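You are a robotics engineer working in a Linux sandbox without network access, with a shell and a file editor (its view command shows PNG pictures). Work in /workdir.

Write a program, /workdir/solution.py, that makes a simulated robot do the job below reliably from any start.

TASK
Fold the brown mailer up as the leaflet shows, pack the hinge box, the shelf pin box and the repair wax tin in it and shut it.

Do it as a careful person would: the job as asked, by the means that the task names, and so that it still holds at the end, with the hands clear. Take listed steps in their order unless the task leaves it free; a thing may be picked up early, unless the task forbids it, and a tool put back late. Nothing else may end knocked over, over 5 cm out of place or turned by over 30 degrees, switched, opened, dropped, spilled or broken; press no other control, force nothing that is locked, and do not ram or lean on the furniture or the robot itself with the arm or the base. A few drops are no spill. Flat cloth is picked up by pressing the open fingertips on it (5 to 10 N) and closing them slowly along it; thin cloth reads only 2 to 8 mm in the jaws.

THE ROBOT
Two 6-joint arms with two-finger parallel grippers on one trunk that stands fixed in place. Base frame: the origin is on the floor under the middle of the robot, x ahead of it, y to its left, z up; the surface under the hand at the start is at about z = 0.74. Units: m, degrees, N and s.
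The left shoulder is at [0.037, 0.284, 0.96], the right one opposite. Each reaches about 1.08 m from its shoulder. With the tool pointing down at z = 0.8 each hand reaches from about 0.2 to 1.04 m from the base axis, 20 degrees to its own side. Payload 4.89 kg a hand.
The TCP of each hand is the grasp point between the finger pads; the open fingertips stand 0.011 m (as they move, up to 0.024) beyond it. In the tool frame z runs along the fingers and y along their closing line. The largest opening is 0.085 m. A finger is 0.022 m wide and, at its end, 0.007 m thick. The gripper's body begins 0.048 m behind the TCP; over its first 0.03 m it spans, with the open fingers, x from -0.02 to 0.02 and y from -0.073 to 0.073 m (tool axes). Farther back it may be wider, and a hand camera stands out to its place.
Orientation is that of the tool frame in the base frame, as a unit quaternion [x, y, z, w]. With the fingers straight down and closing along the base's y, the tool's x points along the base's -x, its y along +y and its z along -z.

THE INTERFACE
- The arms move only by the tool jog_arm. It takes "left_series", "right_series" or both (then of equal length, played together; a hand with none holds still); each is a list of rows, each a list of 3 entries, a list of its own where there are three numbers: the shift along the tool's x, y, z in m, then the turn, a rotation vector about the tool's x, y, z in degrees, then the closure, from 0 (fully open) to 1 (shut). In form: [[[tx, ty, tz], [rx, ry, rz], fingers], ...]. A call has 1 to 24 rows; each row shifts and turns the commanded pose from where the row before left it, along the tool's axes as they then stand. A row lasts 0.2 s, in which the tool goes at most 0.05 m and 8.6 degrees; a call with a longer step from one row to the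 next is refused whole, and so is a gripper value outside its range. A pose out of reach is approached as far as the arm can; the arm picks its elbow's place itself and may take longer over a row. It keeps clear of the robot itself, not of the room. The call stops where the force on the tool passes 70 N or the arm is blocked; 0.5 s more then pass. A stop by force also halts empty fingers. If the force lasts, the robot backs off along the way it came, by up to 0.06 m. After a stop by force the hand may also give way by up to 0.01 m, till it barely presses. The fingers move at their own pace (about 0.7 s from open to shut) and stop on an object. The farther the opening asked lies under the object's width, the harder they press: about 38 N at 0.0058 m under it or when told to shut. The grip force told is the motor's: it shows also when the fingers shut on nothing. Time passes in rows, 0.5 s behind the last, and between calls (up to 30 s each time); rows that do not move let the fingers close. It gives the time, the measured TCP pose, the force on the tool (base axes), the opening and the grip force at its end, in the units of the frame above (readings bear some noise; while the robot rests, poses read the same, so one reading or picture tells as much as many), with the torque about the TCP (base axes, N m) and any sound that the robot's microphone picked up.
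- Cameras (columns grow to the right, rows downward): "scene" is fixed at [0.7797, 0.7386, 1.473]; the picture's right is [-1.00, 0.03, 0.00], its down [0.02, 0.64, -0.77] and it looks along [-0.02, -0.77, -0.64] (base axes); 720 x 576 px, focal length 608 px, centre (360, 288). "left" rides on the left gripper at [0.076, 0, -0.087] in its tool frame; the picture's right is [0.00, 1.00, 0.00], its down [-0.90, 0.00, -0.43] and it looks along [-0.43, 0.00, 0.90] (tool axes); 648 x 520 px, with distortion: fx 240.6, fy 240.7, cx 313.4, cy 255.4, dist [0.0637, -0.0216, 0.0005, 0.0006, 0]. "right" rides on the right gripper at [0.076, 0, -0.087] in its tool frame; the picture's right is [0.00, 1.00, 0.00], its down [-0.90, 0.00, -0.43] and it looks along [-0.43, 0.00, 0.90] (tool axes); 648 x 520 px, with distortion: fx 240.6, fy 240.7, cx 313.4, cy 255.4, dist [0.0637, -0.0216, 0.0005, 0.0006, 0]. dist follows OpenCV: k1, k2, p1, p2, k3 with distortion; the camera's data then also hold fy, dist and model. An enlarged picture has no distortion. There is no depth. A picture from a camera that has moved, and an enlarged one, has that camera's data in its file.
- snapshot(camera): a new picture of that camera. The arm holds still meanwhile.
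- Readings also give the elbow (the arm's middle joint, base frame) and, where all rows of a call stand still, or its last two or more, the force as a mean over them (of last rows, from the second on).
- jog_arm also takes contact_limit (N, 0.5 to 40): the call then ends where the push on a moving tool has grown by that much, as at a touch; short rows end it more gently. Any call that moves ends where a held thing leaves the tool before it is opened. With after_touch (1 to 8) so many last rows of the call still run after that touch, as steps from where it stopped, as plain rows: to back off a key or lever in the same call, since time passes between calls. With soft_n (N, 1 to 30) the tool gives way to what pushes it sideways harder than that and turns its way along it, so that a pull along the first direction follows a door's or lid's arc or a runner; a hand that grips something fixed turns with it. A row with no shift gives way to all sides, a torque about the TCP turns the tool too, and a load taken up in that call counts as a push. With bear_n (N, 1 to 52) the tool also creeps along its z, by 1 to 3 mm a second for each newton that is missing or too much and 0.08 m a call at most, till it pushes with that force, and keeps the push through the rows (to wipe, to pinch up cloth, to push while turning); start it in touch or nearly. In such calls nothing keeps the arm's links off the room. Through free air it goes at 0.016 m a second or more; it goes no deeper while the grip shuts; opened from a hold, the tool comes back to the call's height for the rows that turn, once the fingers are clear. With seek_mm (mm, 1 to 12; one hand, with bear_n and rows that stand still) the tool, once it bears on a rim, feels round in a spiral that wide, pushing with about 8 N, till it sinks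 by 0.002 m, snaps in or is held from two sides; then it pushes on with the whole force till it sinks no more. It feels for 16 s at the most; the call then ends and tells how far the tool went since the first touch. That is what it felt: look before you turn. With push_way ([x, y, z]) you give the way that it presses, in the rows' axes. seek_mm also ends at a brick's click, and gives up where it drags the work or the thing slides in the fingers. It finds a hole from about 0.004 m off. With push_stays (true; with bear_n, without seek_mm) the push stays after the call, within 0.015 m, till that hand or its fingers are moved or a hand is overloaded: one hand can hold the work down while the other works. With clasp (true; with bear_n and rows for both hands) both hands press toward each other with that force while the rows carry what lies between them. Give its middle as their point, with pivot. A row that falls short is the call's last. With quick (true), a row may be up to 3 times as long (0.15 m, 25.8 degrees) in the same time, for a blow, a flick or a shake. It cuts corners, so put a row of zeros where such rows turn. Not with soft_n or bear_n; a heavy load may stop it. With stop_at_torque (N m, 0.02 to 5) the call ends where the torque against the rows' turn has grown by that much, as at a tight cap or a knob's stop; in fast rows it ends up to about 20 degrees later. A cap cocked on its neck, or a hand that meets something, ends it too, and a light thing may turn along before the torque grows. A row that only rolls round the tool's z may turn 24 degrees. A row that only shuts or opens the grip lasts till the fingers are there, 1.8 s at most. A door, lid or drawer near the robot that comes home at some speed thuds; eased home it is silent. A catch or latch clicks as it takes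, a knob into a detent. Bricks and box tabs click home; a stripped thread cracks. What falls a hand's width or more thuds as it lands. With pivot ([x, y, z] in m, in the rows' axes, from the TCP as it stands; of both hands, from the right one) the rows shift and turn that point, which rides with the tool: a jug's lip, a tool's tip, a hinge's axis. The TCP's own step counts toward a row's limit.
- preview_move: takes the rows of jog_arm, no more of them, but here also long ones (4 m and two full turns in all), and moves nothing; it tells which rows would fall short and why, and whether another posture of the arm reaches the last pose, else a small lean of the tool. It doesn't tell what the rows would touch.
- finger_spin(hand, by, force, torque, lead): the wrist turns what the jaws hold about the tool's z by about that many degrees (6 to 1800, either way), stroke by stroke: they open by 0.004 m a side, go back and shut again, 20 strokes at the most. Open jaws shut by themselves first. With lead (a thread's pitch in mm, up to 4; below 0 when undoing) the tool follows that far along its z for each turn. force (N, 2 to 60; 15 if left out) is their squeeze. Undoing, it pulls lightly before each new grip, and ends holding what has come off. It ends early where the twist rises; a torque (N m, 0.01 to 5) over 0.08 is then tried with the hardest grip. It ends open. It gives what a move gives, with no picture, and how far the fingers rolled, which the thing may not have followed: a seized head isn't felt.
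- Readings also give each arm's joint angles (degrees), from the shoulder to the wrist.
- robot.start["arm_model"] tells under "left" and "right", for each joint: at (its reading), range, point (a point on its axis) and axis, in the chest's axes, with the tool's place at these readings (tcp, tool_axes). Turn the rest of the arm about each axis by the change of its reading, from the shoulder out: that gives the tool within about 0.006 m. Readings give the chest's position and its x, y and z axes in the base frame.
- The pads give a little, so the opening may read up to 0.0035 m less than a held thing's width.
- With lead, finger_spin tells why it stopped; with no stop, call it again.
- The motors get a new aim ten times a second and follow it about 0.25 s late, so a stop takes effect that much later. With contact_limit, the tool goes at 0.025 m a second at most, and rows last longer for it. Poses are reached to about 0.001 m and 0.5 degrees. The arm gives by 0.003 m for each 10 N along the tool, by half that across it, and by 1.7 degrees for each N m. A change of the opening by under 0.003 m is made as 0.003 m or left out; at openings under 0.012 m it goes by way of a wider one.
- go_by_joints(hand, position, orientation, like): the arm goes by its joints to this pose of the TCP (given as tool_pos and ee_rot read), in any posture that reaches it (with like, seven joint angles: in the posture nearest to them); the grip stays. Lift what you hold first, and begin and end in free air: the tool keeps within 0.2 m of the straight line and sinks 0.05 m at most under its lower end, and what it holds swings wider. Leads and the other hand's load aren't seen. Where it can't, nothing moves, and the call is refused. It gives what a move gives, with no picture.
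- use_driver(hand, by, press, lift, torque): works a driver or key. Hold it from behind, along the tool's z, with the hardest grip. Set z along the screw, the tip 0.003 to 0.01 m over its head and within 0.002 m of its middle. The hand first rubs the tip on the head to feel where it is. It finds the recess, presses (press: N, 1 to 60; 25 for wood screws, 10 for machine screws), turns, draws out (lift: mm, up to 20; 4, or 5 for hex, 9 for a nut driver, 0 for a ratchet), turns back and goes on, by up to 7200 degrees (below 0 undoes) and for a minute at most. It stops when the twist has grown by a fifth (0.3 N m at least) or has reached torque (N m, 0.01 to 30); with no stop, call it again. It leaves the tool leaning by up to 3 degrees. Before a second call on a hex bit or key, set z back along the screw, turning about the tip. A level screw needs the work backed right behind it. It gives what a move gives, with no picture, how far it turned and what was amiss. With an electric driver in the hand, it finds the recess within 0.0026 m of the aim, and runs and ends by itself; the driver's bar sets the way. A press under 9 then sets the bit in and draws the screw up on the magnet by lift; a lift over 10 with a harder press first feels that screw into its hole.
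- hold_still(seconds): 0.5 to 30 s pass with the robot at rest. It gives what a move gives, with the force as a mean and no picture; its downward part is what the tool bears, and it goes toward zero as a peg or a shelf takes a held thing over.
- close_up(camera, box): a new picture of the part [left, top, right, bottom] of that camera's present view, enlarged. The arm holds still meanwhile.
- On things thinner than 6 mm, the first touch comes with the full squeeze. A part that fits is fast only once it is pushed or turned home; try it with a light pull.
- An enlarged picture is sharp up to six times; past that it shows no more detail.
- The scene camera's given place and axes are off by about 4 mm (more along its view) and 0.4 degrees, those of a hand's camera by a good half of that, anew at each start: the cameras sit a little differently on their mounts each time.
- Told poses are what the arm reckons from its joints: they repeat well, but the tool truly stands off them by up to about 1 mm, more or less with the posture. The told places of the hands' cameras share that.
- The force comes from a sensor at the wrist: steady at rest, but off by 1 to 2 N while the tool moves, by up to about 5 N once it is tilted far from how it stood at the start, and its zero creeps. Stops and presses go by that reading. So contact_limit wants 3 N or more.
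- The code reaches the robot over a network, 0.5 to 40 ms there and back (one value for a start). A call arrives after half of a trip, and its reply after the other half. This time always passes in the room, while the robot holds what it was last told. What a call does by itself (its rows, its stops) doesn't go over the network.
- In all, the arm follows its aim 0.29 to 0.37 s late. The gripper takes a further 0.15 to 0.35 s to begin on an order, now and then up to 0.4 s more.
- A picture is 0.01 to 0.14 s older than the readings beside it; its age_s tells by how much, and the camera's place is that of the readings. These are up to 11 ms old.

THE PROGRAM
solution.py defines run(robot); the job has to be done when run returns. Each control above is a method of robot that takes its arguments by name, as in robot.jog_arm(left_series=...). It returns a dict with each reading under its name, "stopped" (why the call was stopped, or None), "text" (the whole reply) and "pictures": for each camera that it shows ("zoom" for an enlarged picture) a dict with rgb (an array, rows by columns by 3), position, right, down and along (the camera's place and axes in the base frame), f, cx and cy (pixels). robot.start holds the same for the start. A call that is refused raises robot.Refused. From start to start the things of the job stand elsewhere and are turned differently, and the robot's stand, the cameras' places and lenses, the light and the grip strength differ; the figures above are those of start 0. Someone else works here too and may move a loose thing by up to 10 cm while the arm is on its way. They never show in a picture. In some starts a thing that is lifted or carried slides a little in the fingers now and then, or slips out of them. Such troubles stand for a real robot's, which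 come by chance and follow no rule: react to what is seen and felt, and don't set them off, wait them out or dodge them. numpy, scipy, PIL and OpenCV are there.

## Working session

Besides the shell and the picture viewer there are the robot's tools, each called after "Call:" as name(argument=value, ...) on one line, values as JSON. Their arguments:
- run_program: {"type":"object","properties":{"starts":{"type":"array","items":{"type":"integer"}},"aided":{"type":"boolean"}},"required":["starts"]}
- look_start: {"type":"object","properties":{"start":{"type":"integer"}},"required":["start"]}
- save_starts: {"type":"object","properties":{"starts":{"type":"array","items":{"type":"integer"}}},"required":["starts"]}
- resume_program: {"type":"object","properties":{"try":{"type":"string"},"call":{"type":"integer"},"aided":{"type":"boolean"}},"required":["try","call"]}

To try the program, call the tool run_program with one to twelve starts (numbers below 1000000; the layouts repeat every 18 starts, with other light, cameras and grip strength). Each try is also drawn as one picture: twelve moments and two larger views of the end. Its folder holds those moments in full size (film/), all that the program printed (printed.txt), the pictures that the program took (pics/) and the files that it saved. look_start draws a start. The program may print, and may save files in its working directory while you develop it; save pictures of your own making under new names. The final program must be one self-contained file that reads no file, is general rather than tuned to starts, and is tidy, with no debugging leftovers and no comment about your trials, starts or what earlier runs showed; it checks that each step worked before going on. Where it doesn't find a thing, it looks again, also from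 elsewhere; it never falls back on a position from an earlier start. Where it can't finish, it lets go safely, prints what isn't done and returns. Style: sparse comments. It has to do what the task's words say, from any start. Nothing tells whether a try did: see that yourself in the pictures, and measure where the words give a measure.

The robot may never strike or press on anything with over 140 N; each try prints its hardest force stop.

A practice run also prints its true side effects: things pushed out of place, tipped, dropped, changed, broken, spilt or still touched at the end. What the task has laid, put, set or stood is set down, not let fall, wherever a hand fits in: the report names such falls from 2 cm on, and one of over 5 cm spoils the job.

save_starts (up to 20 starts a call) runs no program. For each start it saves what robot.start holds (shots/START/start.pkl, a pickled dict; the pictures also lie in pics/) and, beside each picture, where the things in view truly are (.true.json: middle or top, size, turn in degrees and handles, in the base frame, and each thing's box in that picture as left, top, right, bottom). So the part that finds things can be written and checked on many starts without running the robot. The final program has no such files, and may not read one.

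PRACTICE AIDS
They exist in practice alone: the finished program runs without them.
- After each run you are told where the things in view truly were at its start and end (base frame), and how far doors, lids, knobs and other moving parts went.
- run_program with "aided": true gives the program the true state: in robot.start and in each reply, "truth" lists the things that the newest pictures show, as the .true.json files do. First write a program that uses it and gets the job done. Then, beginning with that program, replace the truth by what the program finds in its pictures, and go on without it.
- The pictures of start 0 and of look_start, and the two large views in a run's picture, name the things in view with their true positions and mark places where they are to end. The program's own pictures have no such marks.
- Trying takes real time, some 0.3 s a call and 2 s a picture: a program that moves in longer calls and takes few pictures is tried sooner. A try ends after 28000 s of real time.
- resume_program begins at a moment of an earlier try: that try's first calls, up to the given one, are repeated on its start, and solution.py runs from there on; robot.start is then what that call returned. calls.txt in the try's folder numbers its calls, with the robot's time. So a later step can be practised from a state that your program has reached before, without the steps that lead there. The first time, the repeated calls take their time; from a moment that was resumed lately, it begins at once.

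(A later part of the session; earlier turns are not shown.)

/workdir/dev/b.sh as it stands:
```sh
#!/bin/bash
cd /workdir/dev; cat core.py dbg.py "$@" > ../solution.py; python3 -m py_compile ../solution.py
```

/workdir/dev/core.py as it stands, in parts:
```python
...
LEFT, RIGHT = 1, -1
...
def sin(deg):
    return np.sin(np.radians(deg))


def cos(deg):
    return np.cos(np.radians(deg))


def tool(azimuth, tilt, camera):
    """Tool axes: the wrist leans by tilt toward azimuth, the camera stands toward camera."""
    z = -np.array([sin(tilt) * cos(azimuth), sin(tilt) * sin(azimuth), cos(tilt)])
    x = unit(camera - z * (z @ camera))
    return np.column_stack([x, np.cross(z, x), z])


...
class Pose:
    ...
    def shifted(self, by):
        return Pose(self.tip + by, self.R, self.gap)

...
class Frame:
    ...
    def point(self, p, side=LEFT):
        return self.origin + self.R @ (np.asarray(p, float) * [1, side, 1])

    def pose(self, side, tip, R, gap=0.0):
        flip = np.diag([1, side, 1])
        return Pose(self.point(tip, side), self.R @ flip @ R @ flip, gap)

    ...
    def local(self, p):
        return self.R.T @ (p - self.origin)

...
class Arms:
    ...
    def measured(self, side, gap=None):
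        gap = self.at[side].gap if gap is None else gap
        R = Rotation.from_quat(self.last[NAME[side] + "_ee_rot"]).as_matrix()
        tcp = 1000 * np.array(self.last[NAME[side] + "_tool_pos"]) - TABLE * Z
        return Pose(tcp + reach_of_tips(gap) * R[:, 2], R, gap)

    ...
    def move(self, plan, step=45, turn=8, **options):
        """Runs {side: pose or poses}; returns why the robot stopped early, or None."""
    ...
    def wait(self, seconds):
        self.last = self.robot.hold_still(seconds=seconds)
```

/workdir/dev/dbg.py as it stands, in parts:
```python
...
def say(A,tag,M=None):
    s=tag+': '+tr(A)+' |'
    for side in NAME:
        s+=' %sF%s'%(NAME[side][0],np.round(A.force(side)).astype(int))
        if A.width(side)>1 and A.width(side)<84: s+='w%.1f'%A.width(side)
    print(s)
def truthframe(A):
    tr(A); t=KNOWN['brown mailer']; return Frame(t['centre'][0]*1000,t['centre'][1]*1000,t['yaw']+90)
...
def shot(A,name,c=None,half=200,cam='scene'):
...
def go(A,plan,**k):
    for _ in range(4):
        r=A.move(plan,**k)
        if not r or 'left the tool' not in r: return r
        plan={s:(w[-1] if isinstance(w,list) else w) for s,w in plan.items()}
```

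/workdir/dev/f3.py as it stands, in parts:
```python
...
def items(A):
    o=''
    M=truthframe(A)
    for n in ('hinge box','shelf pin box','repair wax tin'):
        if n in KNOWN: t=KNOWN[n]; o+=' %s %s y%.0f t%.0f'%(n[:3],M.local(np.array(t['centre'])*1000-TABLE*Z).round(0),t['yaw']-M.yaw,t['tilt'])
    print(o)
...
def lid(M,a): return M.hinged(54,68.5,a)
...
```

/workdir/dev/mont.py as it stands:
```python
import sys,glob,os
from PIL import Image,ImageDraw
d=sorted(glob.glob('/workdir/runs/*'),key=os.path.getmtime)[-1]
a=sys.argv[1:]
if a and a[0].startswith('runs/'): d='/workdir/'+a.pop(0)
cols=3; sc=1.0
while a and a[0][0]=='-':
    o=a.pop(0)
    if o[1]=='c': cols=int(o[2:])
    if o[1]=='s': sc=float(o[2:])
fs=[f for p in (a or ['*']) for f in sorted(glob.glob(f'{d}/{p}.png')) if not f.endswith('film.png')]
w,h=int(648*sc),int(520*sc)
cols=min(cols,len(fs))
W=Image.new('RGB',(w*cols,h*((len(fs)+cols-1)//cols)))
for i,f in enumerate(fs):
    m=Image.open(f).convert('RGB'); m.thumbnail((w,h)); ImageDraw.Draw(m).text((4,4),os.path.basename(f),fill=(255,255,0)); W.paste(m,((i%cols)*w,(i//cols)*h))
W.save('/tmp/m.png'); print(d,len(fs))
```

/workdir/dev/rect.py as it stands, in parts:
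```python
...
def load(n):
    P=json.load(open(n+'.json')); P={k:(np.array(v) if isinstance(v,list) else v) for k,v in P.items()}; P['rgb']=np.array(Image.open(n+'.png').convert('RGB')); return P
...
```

Call:
resume_program(try="runs/028_start0", call=186, aided=true)

```text
start 0: the program ran to its end; ended at 418 s after 17 calls; force stops 0; side effects: spares flap is still touched; spares right roll is still touched; picture: runs/029_start0/film.png
truly, at the start (base frame, m): brown mailer middle [0.694, -0.069, 0.741], turned -90.0 degrees; hinge box middle [0.736, -0.416, 0.749], turned -179.0 degrees; brown mailer inside top [0.698, -0.069, 0.743], turned -90.0 degrees; shelf pin box middle [0.815, -0.347, 0.748], turned -83.0 degrees; repair wax tin middle [0.722, 0.277, 0.748], turned -57.0 degrees; brown mailer left inner wall middle [0.695, 0.131, 0.741], turned to 0.0 degrees (shut 90.0, open 0.0); brown mailer left wall top middle [0.695, 0.095, 0.741], turned to 0.0 degrees (shut 90.0, open 0.0); brown mailer left outer wall middle [0.695, 0.058, 0.741], turned to -0.0 degrees (shut 90.0, open 0.0); brown mailer left front ear middle [0.608, 0.045, 0.741], turned to -0.0 degrees (shut 90.0, open 0.0); brown mailer left back ear middle [0.781, 0.045, 0.741], turned to 0.0 degrees (shut 90.0, open 0.0); brown mailer front wall middle [0.607, -0.069, 0.741], turned to -0.0 degrees (shut 90.0, open 0.0); brown mailer right inner wall middle [0.694, -0.269, 0.741], turned to 0.0 degrees (shut 90.0, open 0.0); brown mailer left lid wing middle [0.868, 0.038, 0.741], turned to 0.0 degrees (shut 90.0, open 0.0); brown mailer right wall top middle [0.694, -0.233, 0.741], turned to 0.0 degrees (shut 90.0, open 0.0); brown mailer back wall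 middle [0.782, -0.069, 0.741], turned to -0.0 degrees (shut 90.0, open 0.0); brown mailer right outer wall middle [0.694, -0.196, 0.741], turned to -0.0 degrees (shut 90.0, open 0.0)
truly, at the end (base frame, m): brown mailer middle [0.699, -0.077, 0.741], turned -91.0 degrees; hinge box middle [0.704, -0.124, 0.752], turned 177.0 degrees; brown mailer inside top [0.703, -0.078, 0.743], turned -91.0 degrees; shelf pin box middle [0.673, -0.061, 0.751], turned -90.0 degrees; repair wax tin middle [0.722, -0.063, 0.751], turned -57.0 degrees; brown mailer right wall top middle [0.698, -0.167, 0.809], turned to 81.0 degrees (shut 90.0, open 0.0); brown mailer right lid wing middle [0.693, -0.16, 0.811], turned to 88.8 degrees (shut 90.0, open 0.0); brown mailer right outer wall middle [0.697, -0.171, 0.775], turned to 90.0 degrees (shut 90.0, open 0.0); brown mailer right inner wall middle [0.698, -0.164, 0.777], turned to 98.3 degrees (shut 90.0, open 0.0); brown mailer right front ear middle [0.667, -0.167, 0.774], turned to 89.6 degrees (shut 90.0, open 0.0); brown mailer tuck flap middle [0.654, -0.077, 0.828], turned to 106.6 degrees (shut 90.0, open 0.0); brown mailer right back ear middle [0.727, -0.168, 0.773], turned to 89.5 degrees (shut 90.0, open 0.0); brown mailer lid middle [0.706, -0.078, 0.833], turned to 61.5 degrees (shut 90.0, open 0.0); brown mailer front wall middle [0.645, -0.076, 0.775], turned to 89.8 degrees (shut 90.0, open 0.0); brown mailer left lid wing middle [0.696, 0.004, 0.811], turned to 92.2 degrees (shut 90.0, open 0.0); brown mailer back wall middle [0.753, -0.078, 0.775], turned to 90.7 degrees (shut 90.0, open 0.0)
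truly, parts that move: brown mailer left inner wall turns from 90 (shut) to 0 (open) degrees: 0 at the start, 0 to 100.9 on the way, 100.4 at the end; brown mailer left wall top turns from 90 (shut) to 0 (open) degrees: 0 at the start, 0 to 78.9 on the way, 78.9 at the end; brown mailer left outer wall turns from 90 (shut) to 0 (open) degrees: -0 at the start, -0 to 89.7 on the way, 89.7 at the end; brown mailer left front ear turns from 90 (shut) to 0 (open) degrees: -0 at the start, -0 to -0 on the way, -0 at the end; brown mailer left back ear turns from 90 (shut) to 0 (open) degrees: 0 at the start, 0 to 0 on the way, 0 at the end; brown mailer front wall turns from 90 (shut) to 0 (open) degrees: -0 at the start, -0 to 91 on the way, 89.8 at the end; brown mailer right inner wall turns from 90 (shut) to 0 (open) degrees: 0 at the start, 0 to 98.4 on the way, 98.3 at the end; brown mailer left lid wing turns from 90 (shut) to 0 (open) degrees: 0 at the start, -0.1 to 158.6 on the way, 92.2 at the end
start: M(699,-78,0) y-1 t0 Li=100 Lo=90 Lt=79 Lw=92 Rbe=90 Rfe=90 Ri=98 Ro=90 Rt=81 Rw=88 T=61 | lF[ 0  0 -1]w31.3 rF[1 0 0]w31.3
rim: M(699,-77,0) y-1 t0 B=90 F=91 Lw=92 Rbe=90 Rfe=90 Ri=98 Ro=90 Rt=81 Rw=88 T=61 lid=-7 | lF[ 0  0 -1]w31.3 rF[-5 -1 20]
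push 14: M(699,-77,0) y-1 t0 B=91 F=91 Lw=92 Rbe=90 Rfe=90 Ri=98 Ro=90 Rt=81 Rw=88 T=61 lid=12 | lF[3 0 0] rF[-6 -1 21]
push 30: M(699,-77,0) y-1 t0 B=91 F=91 Lw=92 Rbe=90 Rfe=90 Ri=98 Ro=90 Rt=81 Rw=88 T=61 lid=27 | lF[3 0 1] rF[-6  0 20]
push 46: M(699,-77,0) y-1 t0 F=91 Lt=79 Lw=92 Rbe=90 Rfe=90 Ri=98 Ro=90 Rt=81 Rw=89 T=61 lid=43 | lF[3 0 1] rF[-6 -1 21]
[v0]: M(699,-77,0) y-1 t0 F=91 Lt=79 Lw=92 Rbe=90 Rfe=90 Ri=98 Ro=90 Rt=81 Rw=89 T=61 lid=43 | lF[3 0 1] rF[-6 -1 21]
vee: M(699,-77,0) y-1 t0 F=91 Lt=79 Lw=92 Rbe=90 Rfe=90 Ri=98 Ro=90 Rt=81 Rw=89 T=66 lid=43 | lF[-1  1  3]w48.4 rF[-5  0 21]
   ! stopped in row 10 (left hand): the held thing left the tool; the commanded pose is now the measured one
[v1]: M(699,-77,0) y-1 t0 F=91 Lt=79 Lw=92 Rbe=90 Rfe=90 Ri=98 Ro=90 Rt=81 Rw=89 T=112 lid=45 | lF[-4  1  4]w32.9 rF[-5 -1 21]
[v2]: M(699,-77,0) y-1 t0 F=91 Lt=79 Lw=92 Rbe=90 Rfe=90 Ri=98 Ro=90 Rt=81 Rw=89 T=111 lid=66 | lF[-4 -2  4]w33.5 rF[-5 -1 20]
[v3]: M(699,-77,0) y-1 t0 B=91 F=90 Lw=92 Rbe=90 Rfe=90 Ri=98 Ro=90 Rt=81 Rw=89 T=107 lid=62 | lF[0 0 0]w49.3 rF[-5 -1 21]
```

```bash
cd /workdir; python3 dev/mont.py -c4 -s0.75 'v*'
```

```text
/workdir/runs/029_start0 4
```

View /tmp/m.png

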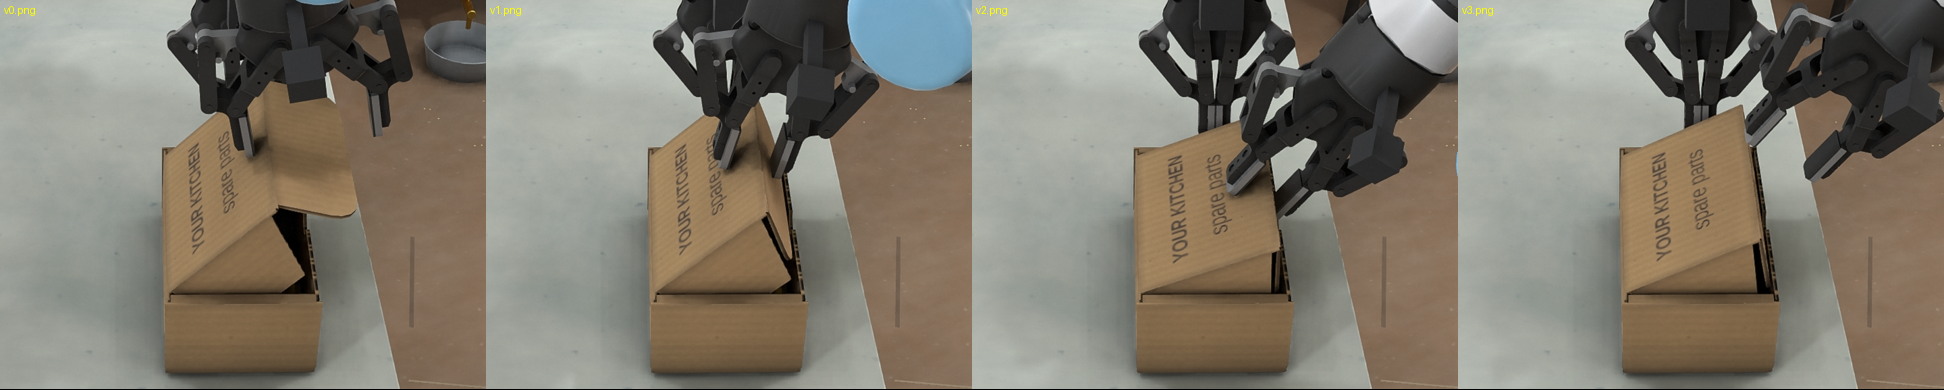

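```bash
cd /workdir/dev; cat > calls.sh <<'E'
#!/bin/bash
d=${2:-$(ls -dt /workdir/runs/*/ | head -1)}; tail -${1:-20} $d/calls.txt | awk '{printf "%s:%s ",$1,substr($4,1,4)}'; echo
E
chmod +x calls.sh; ./calls.sh 18; cat > x2.py <<'E'
def run(robot):
    A=Arms(robot); say(A,'start'); M=truthframe(A); T=LEFT; H=RIGHT
    def press(a,gap,tilt,r=77,clear=0):
        R=tool(180,tilt,Y); return M.pose(T,M.local(lid(M,a).point((55.5+clear,0,68.5+r)))-gap/2*np.array([cos(tilt),0,sin(tilt)*1]),R,gap)
    go(A,{T:[press(68,45,35),press(69,64,35)]},step=6); say(A,'opened')
    for a in (74,80,84,87,89,90,91,92):
        go(A,{T:[press(a,64,35)]*2},step=5); say(A,str(a))
    shot(A,'y1',M.point((0,0,60)),160)
    A.move({T:[press(80,64,35),press(70,70,35,clear=25),M.pose(T,(-60,200,170),tool(90,30,-X))]},step=8); A.wait(3); shot(A,'y2',M.point((0,0,60)),160)
    A.move({H:[A.measured(H).shifted(40*Z),M.pose(H,(-40,230,150),tool(90,30,-X))]}); A.wait(20); shot(A,'y3',M.point((0,0,60)),160)
E
./b.sh f3.py x2.py
```

```text
186:clos 187:jog_ 188:jog_ 189:jog_ 190:jog_ 191:jog_ 192:jog_ 193:jog_ 194:clos 195:jog_ 196:jog_ 197:jog_ 198:clos 199:jog_ 200:clos 201:jog_ 202:hold 203:clos 
```

Call:
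resume_program(try="runs/029_start0", call=200, aided=true)

```text
start 0: the program ran to its end; ended at 459 s after 17 calls; force stops 0; side effects: none; picture: runs/030_start0/film.png
truly, at the start (base frame, m): brown mailer middle [0.694, -0.069, 0.741], turned -90.0 degrees; hinge box middle [0.736, -0.416, 0.749], turned -179.0 degrees; brown mailer inside top [0.698, -0.069, 0.743], turned -90.0 degrees; shelf pin box middle [0.815, -0.347, 0.748], turned -83.0 degrees; repair wax tin middle [0.722, 0.277, 0.748], turned -57.0 degrees; brown mailer left inner wall middle [0.695, 0.131, 0.741], turned to 0.0 degrees (shut 90.0, open 0.0); brown mailer left wall top middle [0.695, 0.095, 0.741], turned to 0.0 degrees (shut 90.0, open 0.0); brown mailer left outer wall middle [0.695, 0.058, 0.741], turned to -0.0 degrees (shut 90.0, open 0.0); brown mailer left front ear middle [0.608, 0.045, 0.741], turned to -0.0 degrees (shut 90.0, open 0.0); brown mailer left back ear middle [0.781, 0.045, 0.741], turned to 0.0 degrees (shut 90.0, open 0.0); brown mailer front wall middle [0.607, -0.069, 0.741], turned to -0.0 degrees (shut 90.0, open 0.0); brown mailer right inner wall middle [0.694, -0.269, 0.741], turned to 0.0 degrees (shut 90.0, open 0.0); brown mailer left lid wing middle [0.868, 0.038, 0.741], turned to 0.0 degrees (shut 90.0, open 0.0); brown mailer right wall top middle [0.694, -0.233, 0.741], turned to 0.0 degrees (shut 90.0, open 0.0); brown mailer back wall middle [0.782, -0.069, 0.741], turned to -0.0 degrees (shut 90.0, open 0.0); brown mailer right outer wall middle [0.694, -0.196, 0.741], turned to -0.0 degrees (shut 90.0, open 0.0)
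truly, at the end (base frame, m): brown mailer middle [0.699, -0.077, 0.741], turned -91.0 degrees; hinge box middle [0.704, -0.124, 0.752], turned 177.0 degrees; brown mailer inside top [0.703, -0.078, 0.743], turned -91.0 degrees; shelf pin box middle [0.673, -0.061, 0.751], turned -90.0 degrees; repair wax tin middle [0.722, -0.063, 0.751], turned -57.0 degrees; brown mailer left wall top middle [0.701, 0.013, 0.809], turned to 79.0 degrees (shut 90.0, open 0.0); brown mailer right wall top middle [0.698, -0.168, 0.809], turned to 81.0 degrees (shut 90.0, open 0.0); brown mailer right front ear middle [0.667, -0.167, 0.774], turned to 89.5 degrees (shut 90.0, open 0.0); brown mailer right outer wall middle [0.698, -0.171, 0.775], turned to 89.7 degrees (shut 90.0, open 0.0); brown mailer left outer wall middle [0.701, 0.016, 0.775], turned to 89.7 degrees (shut 90.0, open 0.0); brown mailer right lid wing middle [0.699, -0.16, 0.782], turned to 89.1 degrees (shut 90.0, open 0.0); brown mailer right inner wall middle [0.698, -0.164, 0.777], turned to 98.3 degrees (shut 90.0, open 0.0); brown mailer left lid wing middle [0.702, 0.004, 0.782], turned to 92.2 degrees (shut 90.0, open 0.0); brown mailer left inner wall middle [0.701, 0.009, 0.777], turned to 100.3 degrees (shut 90.0, open 0.0); brown mailer right back ear middle [0.727, -0.168, 0.773], turned to 89.5 degrees (shut 90.0, open 0.0); brown mailer lid middle [0.699, -0.077, 0.807], turned to 90.4 degrees (shut 90.0, open 0.0)
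truly, parts that move: brown mailer left inner wall turns from 90 (shut) to 0 (open) degrees: 0 at the start, 0 to 100.4 on the way, 100.3 at the end; brown mailer left wall top turns from 90 (shut) to 0 (open) degrees: 0 at the start, 0 to 79 on the way, 79 at the end; brown mailer left outer wall turns from 90 (shut) to 0 (open) degrees: -0 at the start, -0 to 89.7 on the way, 89.7 at the end; brown mailer left front ear turns from 90 (shut) to 0 (open) degrees: -0 at the start, -0 to -0 on the way, -0 at the end; brown mailer left back ear turns from 90 (shut) to 0 (open) degrees: 0 at the start, 0 to 89.5 on the way, 89.5 at the end; brown mailer front wall turns from 90 (shut) to 0 (open) degrees: -0 at the start, -0 to 91 on the way, 89.2 at the end; brown mailer right inner wall turns from 90 (shut) to 0 (open) degrees: 0 at the start, 0 to 98.4 on the way, 98.3 at the end; brown mailer left lid wing turns from 90 (shut) to 0 (open) degrees: 0 at the start, 0 to 92.3 on the way, 92.2 at the end
start: M(699,-77,0) y-1 t0 F=91 Li=100 Lt=79 Lw=92 Rbe=90 Ri=98 Ro=90 Rt=81 Rw=89 T=111 lid=66 | lF[-4 -2  4]w33.5 rF[-4 -1 20]
opened: M(699,-77,0) y-1 t0 F=89 Li=100 Lt=79 Lw=92 Rbe=90 Ri=98 Ro=90 Rt=81 Rw=89 T=105 lid=66 | lF[ 0 -1  3]w65.1 rF[-5  0 20]
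74: M(699,-77,0) y-1 t0 F=89 Li=100 Lt=79 Lw=92 Rbe=90 Ri=98 Ro=90 Rt=81 Rw=89 T=103 lid=72 | lF[ 2 -1  2]w65.1 rF[-5 -1 21]
80: M(699,-77,0) y-1 t0 F=89 Li=100 Lt=79 Lw=92 Rbe=90 Ri=98 Ro=90 Rt=81 Rw=89 T=100 lid=78 | lF[ 0 -2  2]w65.1 rF[-5  0 20]
84: M(699,-77,0) y-1 t0 F=89 Li=100 Lt=79 Lw=92 Rbe=90 Ri=98 Ro=90 Rt=81 Rw=89 T=97 lid=82 | lF[-1 -1  3]w64.8 rF[-5  0 20]
87: M(699,-77,0) y-1 t0 F=89 Li=100 Lt=79 Lw=92 Rbe=90 Ri=98 Ro=90 Rt=81 Rw=89 T=94 lid=85 | lF[ 0 -1  2]w64.8 rF[-4  0 20]
89: M(699,-77,0) y-1 t0 F=89 Li=100 Lt=79 Lw=92 Rbe=90 Ri=98 Ro=90 Rt=81 Rw=89 T=93 lid=87 | lF[-1 -1  3]w64.8 rF[-4 -1 20]
90: M(699,-77,0) y-1 t0 F=89 Li=100 Lt=79 Lw=92 Rbe=90 Ri=98 Ro=90 Rt=81 Rw=89 T=92 lid=88 | lF[ 0 -1  2]w64.8 rF[-4 -1 20]
91: M(699,-77,0) y-1 t0 F=89 Li=100 Lt=79 Lw=92 Rbe=90 Ri=98 Ro=90 Rt=81 Rw=89 T=90 lid=89 | lF[ 0 -1  2]w64.8 rF[-4 -1 20]
92: M(699,-77,0) y-1 t0 F=89 Li=100 Lt=79 Lw=92 Rbe=90 Ri=98 Ro=90 Rt=81 Rw=89 T=89 lid=90 | lF[0 0 2]w64.8 rF[-4  0 20]
[y1]: M(699,-77,0) y-1 t0 F=89 Li=100 Lt=79 Lw=92 Rbe=90 Ri=98 Ro=90 Rt=81 Rw=89 T=89 lid=90 | lF[0 0 2]w64.8 rF[-4  0 20]
[y2]: M(699,-77,0) y-1 t0 B=91 F=89 Lt=79 Rbe=90 Rfe=90 Ri=98 Ro=90 Rt=81 Rw=89 T=89 lid=90 | lF[ 0 -1 -1] rF[-4 -1 20]
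   ! resync right [-0.7  0.  -7.3]
[y3]: M(699,-77,0) y-1 t0 Lbe=90 Li=100 Lo=90 Lt=79 Lw=92 Rbe=90 Rfe=90 Ri=98 Ro=90 Rt=81 Rw=89 | lF[ 0  0 -1] rF[0 0 0]
```

```bash
cd /workdir; python3 dev/mont.py -c3 'y*'
```

```text
/workdir/runs/030_start0 3
```

View /tmp/m.png

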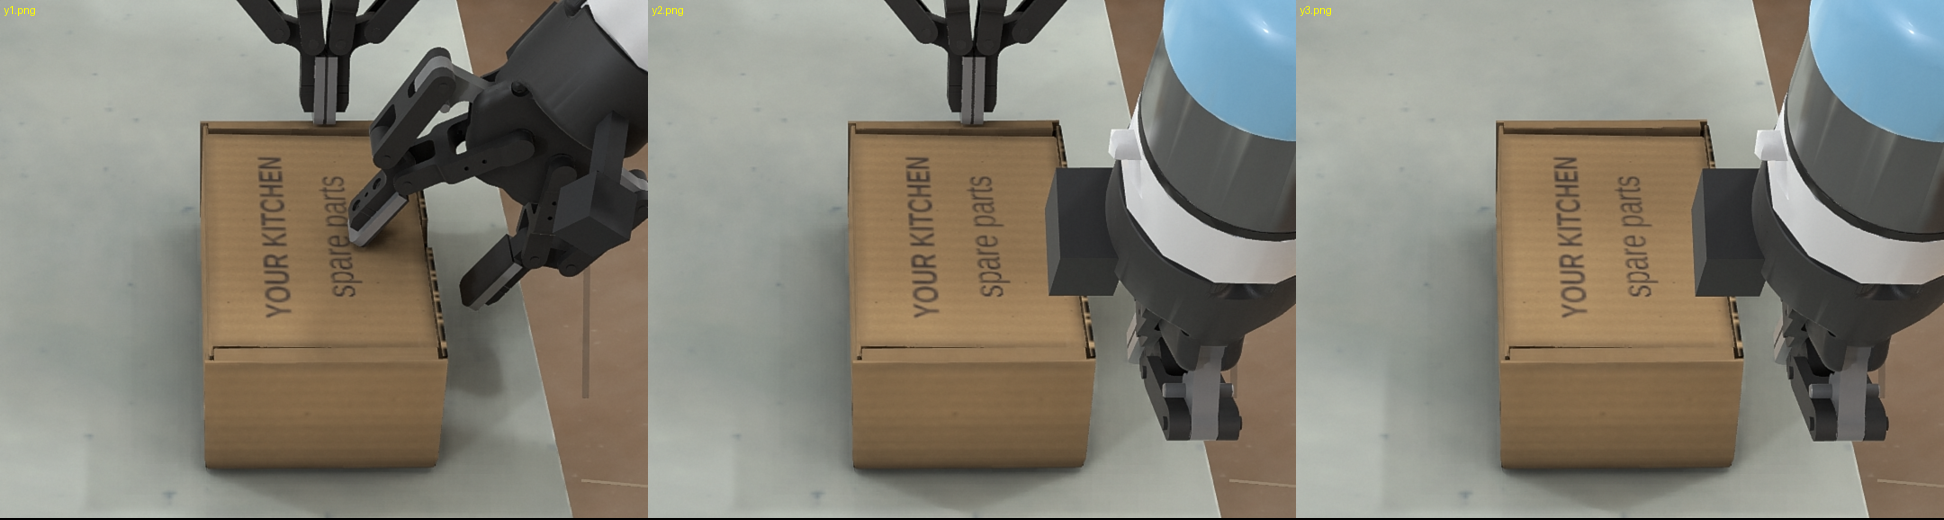

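```bash
cd /workdir/dev; cat top.py | head -40; cat rect.py | head -40; python3 - <<'E'
import json,glob,pickle,numpy as np
for n in range(18):
    T={}
    for f in glob.glob(f'/workdir/shots/{n}/pics/*.true.json'):
        j=json.load(open(f)); j=j if isinstance(j,list) else j['things']
        for t in j: T[t['name']]=t
    d=pickle.load(open(f'/workdir/shots/{n}/start.pkl','rb'))
    s=''
    for k,t in T.items():
        if k.startswith('brown mailer '): continue
        s+=' %s(%.0f,%.0f,%.0f)'%(k[:5],t['centre'][0]*1000,t['centre'][1]*1000,t['yaw']+(90 if k=='brown mailer' else 0))
    print(n,s,'| cam',np.round(d['pictures']['scene']['position'],2),'L',np.round(d['left_tool_pos'],2),'R',np.round(d['right_tool_pos'],2))
E
```

```text
from rect import *
out=[]
us=np.arange(1.35,0.45,-0.003); vs=np.arange(0.7,-0.62,-0.003)
for s in range(18):
    im=None
    for c in ['scene']:
        P=load(f'../shots/{s}/pics/000_{c}'); im=rectify(P,(0,0),us,vs,0.74).copy()
    for u in np.arange(0.5,1.35,0.1):
        r=int(round((1.35-u)/0.003)); im[r,::5]=(255,0,0); cv2.putText(im,'%.1f'%u,(0,r),0,0.35,(255,255,0))
    for v in np.arange(-0.6,0.7,0.1):
        r=int(round((0.7-v)/0.003)); im[::(2 if abs(v)<.01 else 5),r]=(255,0,0)
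    cv2.putText(im,str(s),(400,20),0,0.6,(0,255,0),2)
    out.append(im)
out+= [out[0]*0]*2
Image.fromarray(np.vstack([np.hstack(out[i*4:i*4+4]) for i in range(5)])).save('/tmp/m.png')
import numpy as np, json, cv2
from PIL import Image
def load(n):
    P=json.load(open(n+'.json')); P={k:(np.array(v) if isinstance(v,list) else v) for k,v in P.items()}; P['rgb']=np.array(Image.open(n+'.png').convert('RGB')); return P
def project(P,X):
    d=X-P['position']; z=d@P['along']; x=d@P['right']/z; y=d@P['down']/z
    if 'dist' in P:
        k1,k2,p1,p2,k3=P['dist']; r2=x*x+y*y; k=1+k1*r2+k2*r2*r2+k3*r2**3
        x,y=x*k+2*p1*x*y+p2*(r2+2*x*x), y*k+p1*(r2+2*y*y)+2*p2*x*y
    return P['cx']+P['f']*x, P['cy']+P.get('fy',P['f'])*y
def rectify(P,c,us,vs,z):
    U,V=np.meshgrid(us,vs,indexing='ij'); X=np.stack([c[0]+U,c[1]+V,U*0+z],-1)
    x,y=project(P,X); return cv2.remap(P['rgb'],(x-0.5).astype('f4'),(y-0.5).astype('f4'),cv2.INTER_CUBIC)
if __name__=='__main__':
    us=np.arange(0.30,-0.14,-0.0004); vs=np.arange(0.02,-0.25,-0.0004)
    out=[]
    for n in ['../runs/004_start0/tz','../runs/002_start0/a']:
        im=rectify(load(n),(0.6945,-0.069),us,vs,0.743).copy()
        for u in np.arange(-0.12,0.30,0.02):
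            r=int(round((0.30-u)/0.0004)); im[r,::4]=(255,0,0); cv2.putText(im,'%d'%round(u*1000),(0,r),0,0.4,(0,0,255))
        for v in np.arange(0,-0.25,-0.02):
            r=int(round((0.02-v)/0.0004)); im[::4,r]=(255,0,0); cv2.putText(im,'%d'%round(-v*1000),(r,10),0,0.4,(0,0,255))
        out.append(im)
    Image.fromarray(np.hstack(out)).save('/tmp/m.png')
0  brown(694,-69,0) hinge(736,-416,-179) shelf(815,-347,-83) repai(722,277,-57) | cam [0.78 0.74 1.47] L [0.64 0.19 1.01] R [ 0.62 -0.45  1.06]
1  brown(765,59,-8) hinge(708,-312,-159) shelf(829,-246,-110) repai(724,410,-106) | cam [0.85 0.88 1.46] L [0.58 0.19 1.  ] R [ 0.66 -0.23  1.06]
2  brown(748,-52,25) hinge(771,-334,-112) shelf(884,-322,-120) repai(782,356,-122) | cam [0.48 0.79 1.9 ] L [0.55 0.12 1.03] R [ 0.6  -0.37  0.99]
3  brown(765,82,34) hinge(722,-293,91) shelf(833,-335,-65) repai(726,361,-69) | cam [0.41 1.05 1.61] L [0.64 0.26 1.01] R [ 0.66 -0.24  1.01]
4  brown(761,145,-34) hinge(750,-184,131) shelf(864,-168,-58) repai(785,487,-115) | cam [0.5  1.22 1.56] L [0.56 0.28 1.04] R [ 0.53 -0.17  1.08]
5  brown(756,64,37) hinge(722,-223,-93) shelf(810,-190,-71) repai(772,451,-87) | cam [ 0.73 -0.54  1.64] L [0.61 0.28 0.99] R [ 0.57 -0.18  0.99]
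6  brown(752,25,-13) hinge(727,-299,-26) shelf(854,-289,-93) repai(772,395,-70) | cam [-0.18  1.44  2.25] L [0.67 0.3  1.03] R [ 0.7  -0.38  1.01]
7  brown(767,144,-31) hinge(675,-210,158) shelf(803,-228,-110) repai(781,414,-76) | cam [ 0.49 -0.82  1.76] L [0.58 0.31 0.98] R [ 0.54 -0.14  1.05]
8  brown(759,26,-30) hinge(763,-322,155) shelf(887,-273,-83) repai(814,386,-93) | cam [0.56 0.74 1.43] L [0.51 0.23 1.07] R [ 0.64 -0.34  1.04]
9  brown(730,34,22) hinge(700,-248,155) shelf(836,-264,-98) repai(723,375,-58) | cam [ 0.65 -0.65  1.51] L [0.63 0.29 1.08] R [ 0.56 -0.22  1.05]
10  brown(750,65,-11) hinge(730,-240,-95) shelf(885,-269,-71) repai(769,367,-94) | cam [ 0.83 -0.66  1.51] L [0.64 0.3  0.99] R [ 0.62 -0.23  0.99]
11  brown(730,19,2) hinge(714,-334,-46) shelf(849,-306,-106) repai(723,352,-93) | cam [0.72 0.76 1.5 ] L [0.64 0.3  1.03] R [ 0.69 -0.33  1.07]
12  brown(761,-34,-23) hinge(720,-329,80) shelf(801,-320,-103) repai(784,372,-115) | cam [0.41 0.71 1.4 ] L [0.57 0.18 1.01] R [ 0.65 -0.33  1.06]
13  brown(763,-30,-35) hinge(715,-341,-145) shelf(816,-347,-78) repai(757,265,-56) | cam [0.59 0.58 1.52] L [0.62 0.2  1.  ] R [ 0.65 -0.45  1.01]
14  brown(766,-57,14) hinge(673,-356,-101) shelf(820,-344,-92) repai(739,365,-58) | cam [0.92 0.82 1.44] L [0.56 0.21 0.99] R [ 0.68 -0.39  0.99]
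15  brown(745,177,4) hinge(710,-186,33) shelf(847,-217,-115) repai(744,463,-105) | cam [0.66 0.85 1.52] L [0.58 0.36 1.01] R [ 0.59 -0.13  1.08]
16  brown(804,219,53) hinge(721,-233,-145) shelf(876,-173,-84) repai(789,508,-94) | cam [ 0.59 -0.53  1.61] L [0.53 0.35 1.06] R [ 0.54 -0.16  1.  ]
17  brown(752,131,-15) hinge(722,-279,-173) shelf(852,-197,-90) repai(719,460,-86) | cam [0.17 1.04 1.57] L [0.56 0.36 1.06] R [ 0.65 -0.28  0.98]
```

```bash
cd /workdir/dev; python3 top.py; python3 - <<'E'
import json,glob,collections
S=collections.defaultdict(set)
for f in glob.glob('/workdir/shots/*/pics/*.true.json'):
    j=json.load(open(f)); j=j if isinstance(j,list) else j['things']
    for t in j:
        if 'size' in t and 'now' not in t: S[t['name']].add(tuple(t['size']))
for k,v in S.items(): print(k,v)
E
```

```text
brown mailer {(0.186, 0.108, 0.003)}
hinge box {(0.085, 0.042, 0.019)}
brown mailer inside {(0.142, 0.081)}
shelf pin box {(0.06, 0.038, 0.017)}
repair wax tin {(0.049, 0.049, 0.017)}
```

View /tmp/m.png

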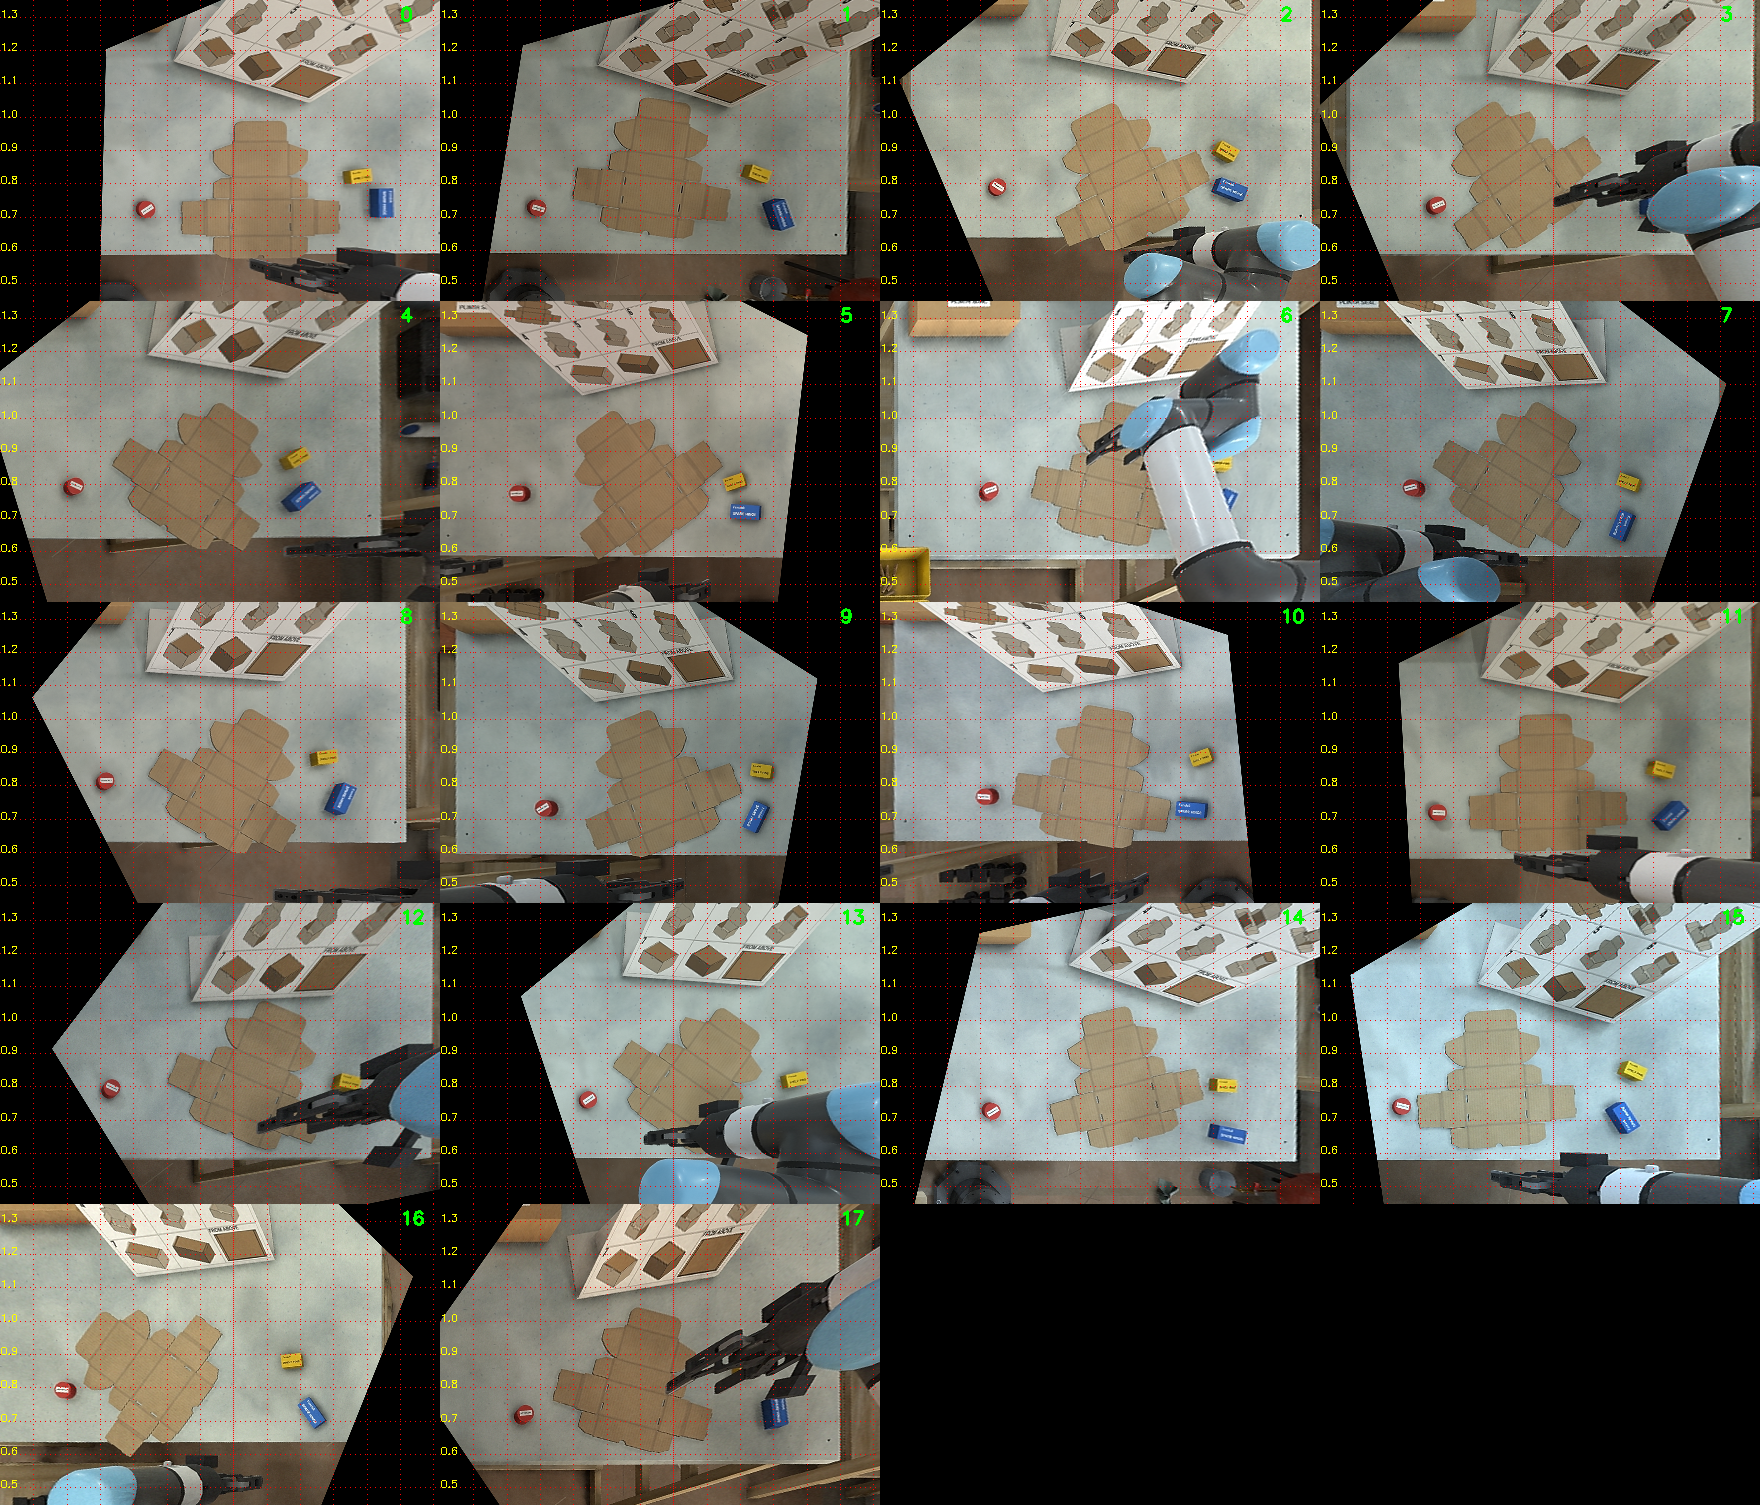

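```bash
cd /workdir/dev; df -h /workdir | tail -1; mkdir -p old2; cp core.py dbg.py f1.py f2.py f3.py x1.py x2.py mock.py old2/; grep -h "stopped\|reach" ../runs/*/printed.txt | sed -E 's/[0-9]+(\.[0-9]+)?/N/g' | sort | uniq -c | sort -rn | cut -c1-260 | head -12; python3 - <<'E'
import json,glob,pickle
print({t['centre'][2] for f in glob.glob('/workdir/shots/*/pics/*.true.json') for t in (lambda j:j if isinstance(j,list) else j['things'])(json.load(open(f))) if t['name']=='brown mailer'})
d=pickle.load(open('/workdir/shots/3/start.pkl','rb')); print({k:v for k,v in d['pictures']['left'].items() if k!='rgb'}); print(d.keys())
print(open('/workdir/runs/002_start0/pics/003_zoom.json').read())
E
```

```text
/dev/vda        252G  1.8G   80G   3% /
      3 N (-N, N, -N) left hand would fall short: row N (row N: the arm would meet the robot's body; short by N m and N degrees; another posture of the arm reaches the last pose)
      3    ! right stopped in row N (right hand): the force on the tool passed its limit at N N (the readings are from after the stop); the commanded pose is now the measured one N
      2 N (-N, N, N) left hand would fall short: row N (row N: the arm would meet the robot's body; short by N m and N degrees; another posture of the arm reaches the last pose)
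      2 N (-N, N, -N) left hand would fall short: row N (row N: the arm would meet the robot's body; short by N m and N degrees; no clear posture reaches the last pose from here; it does with the tool turned by [-N, N, -N] degrees about the base axes)
      2 N (-N, N, -N) every row is in reach
      2    ! stopped in row N (right hand): the held thing left the tool; the commanded pose is now the measured one
      2    ! stopped in row N (left hand): the held thing left the tool; the commanded pose is now the measured one
      2    ! right stopped in row N (left hand): the held thing left the tool; the commanded pose is now the measured one N
      2    ! left stopped in row N (left hand): the held thing left the tool; the commanded pose is now the measured one N
      2    ! left stopped in row N (left hand): the force on the tool passed its limit at N N (the readings are from after the stop); the commanded pose is now the measured one N
      1 stopped in row N (right hand): the force on the tool changed by as much as was asked; the commanded pose now lies on the row's line, as far along as the tool got
      1 left hand out of reach, approached as far as the arm can: row N (row N: the arm would meet the robot's body; short by N m and N degrees)
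{0.741}
{'position': array([0.5657, 0.2636, 1.0972]), 'right': array([ 1.0e-04,  1.0e+00, -1.3e-03]), 'down': array([9.031e-01, 4.000e-04, 4.293e-01]), 'along': array([ 0.4293, -0.0013, -0.9031]), 'f': 240.6, 'cx': 313.4, 'cy': 255.4, 'fy': 240.7, 'dist': array([ 0.0637, -0.0216,  0.0005,  0.0006,  0.    ]), 'model': 'radial', 'age_s': 0.037}
dict_keys(['stopped', 'text', 't', 'left_tool_pos', 'left_ee_rot', 'left_contact_force', 'left_moment', 'left_width', 'left_grip_force', 'left_joint angles', 'left_elbow', 'right_tool_pos', 'right_ee_rot', 'right_contact_force', 'right_moment', 'right_width', 'right_grip_force', 'right_joint angles', 'right_elbow', 'chest position', 'chest axes', 'pictures', 'arm_model'])
{"position": [0.7797, 0.7386, 1.473], "right": [-0.9996, 0.0266, 0.0], "down": [0.0169, 0.6357, -0.7717], "along": [-0.0206, -0.7715, -0.6359], "f": 1129.2, "cx": 668.9, "cy": 293.6, "age_s": 0.109}
```

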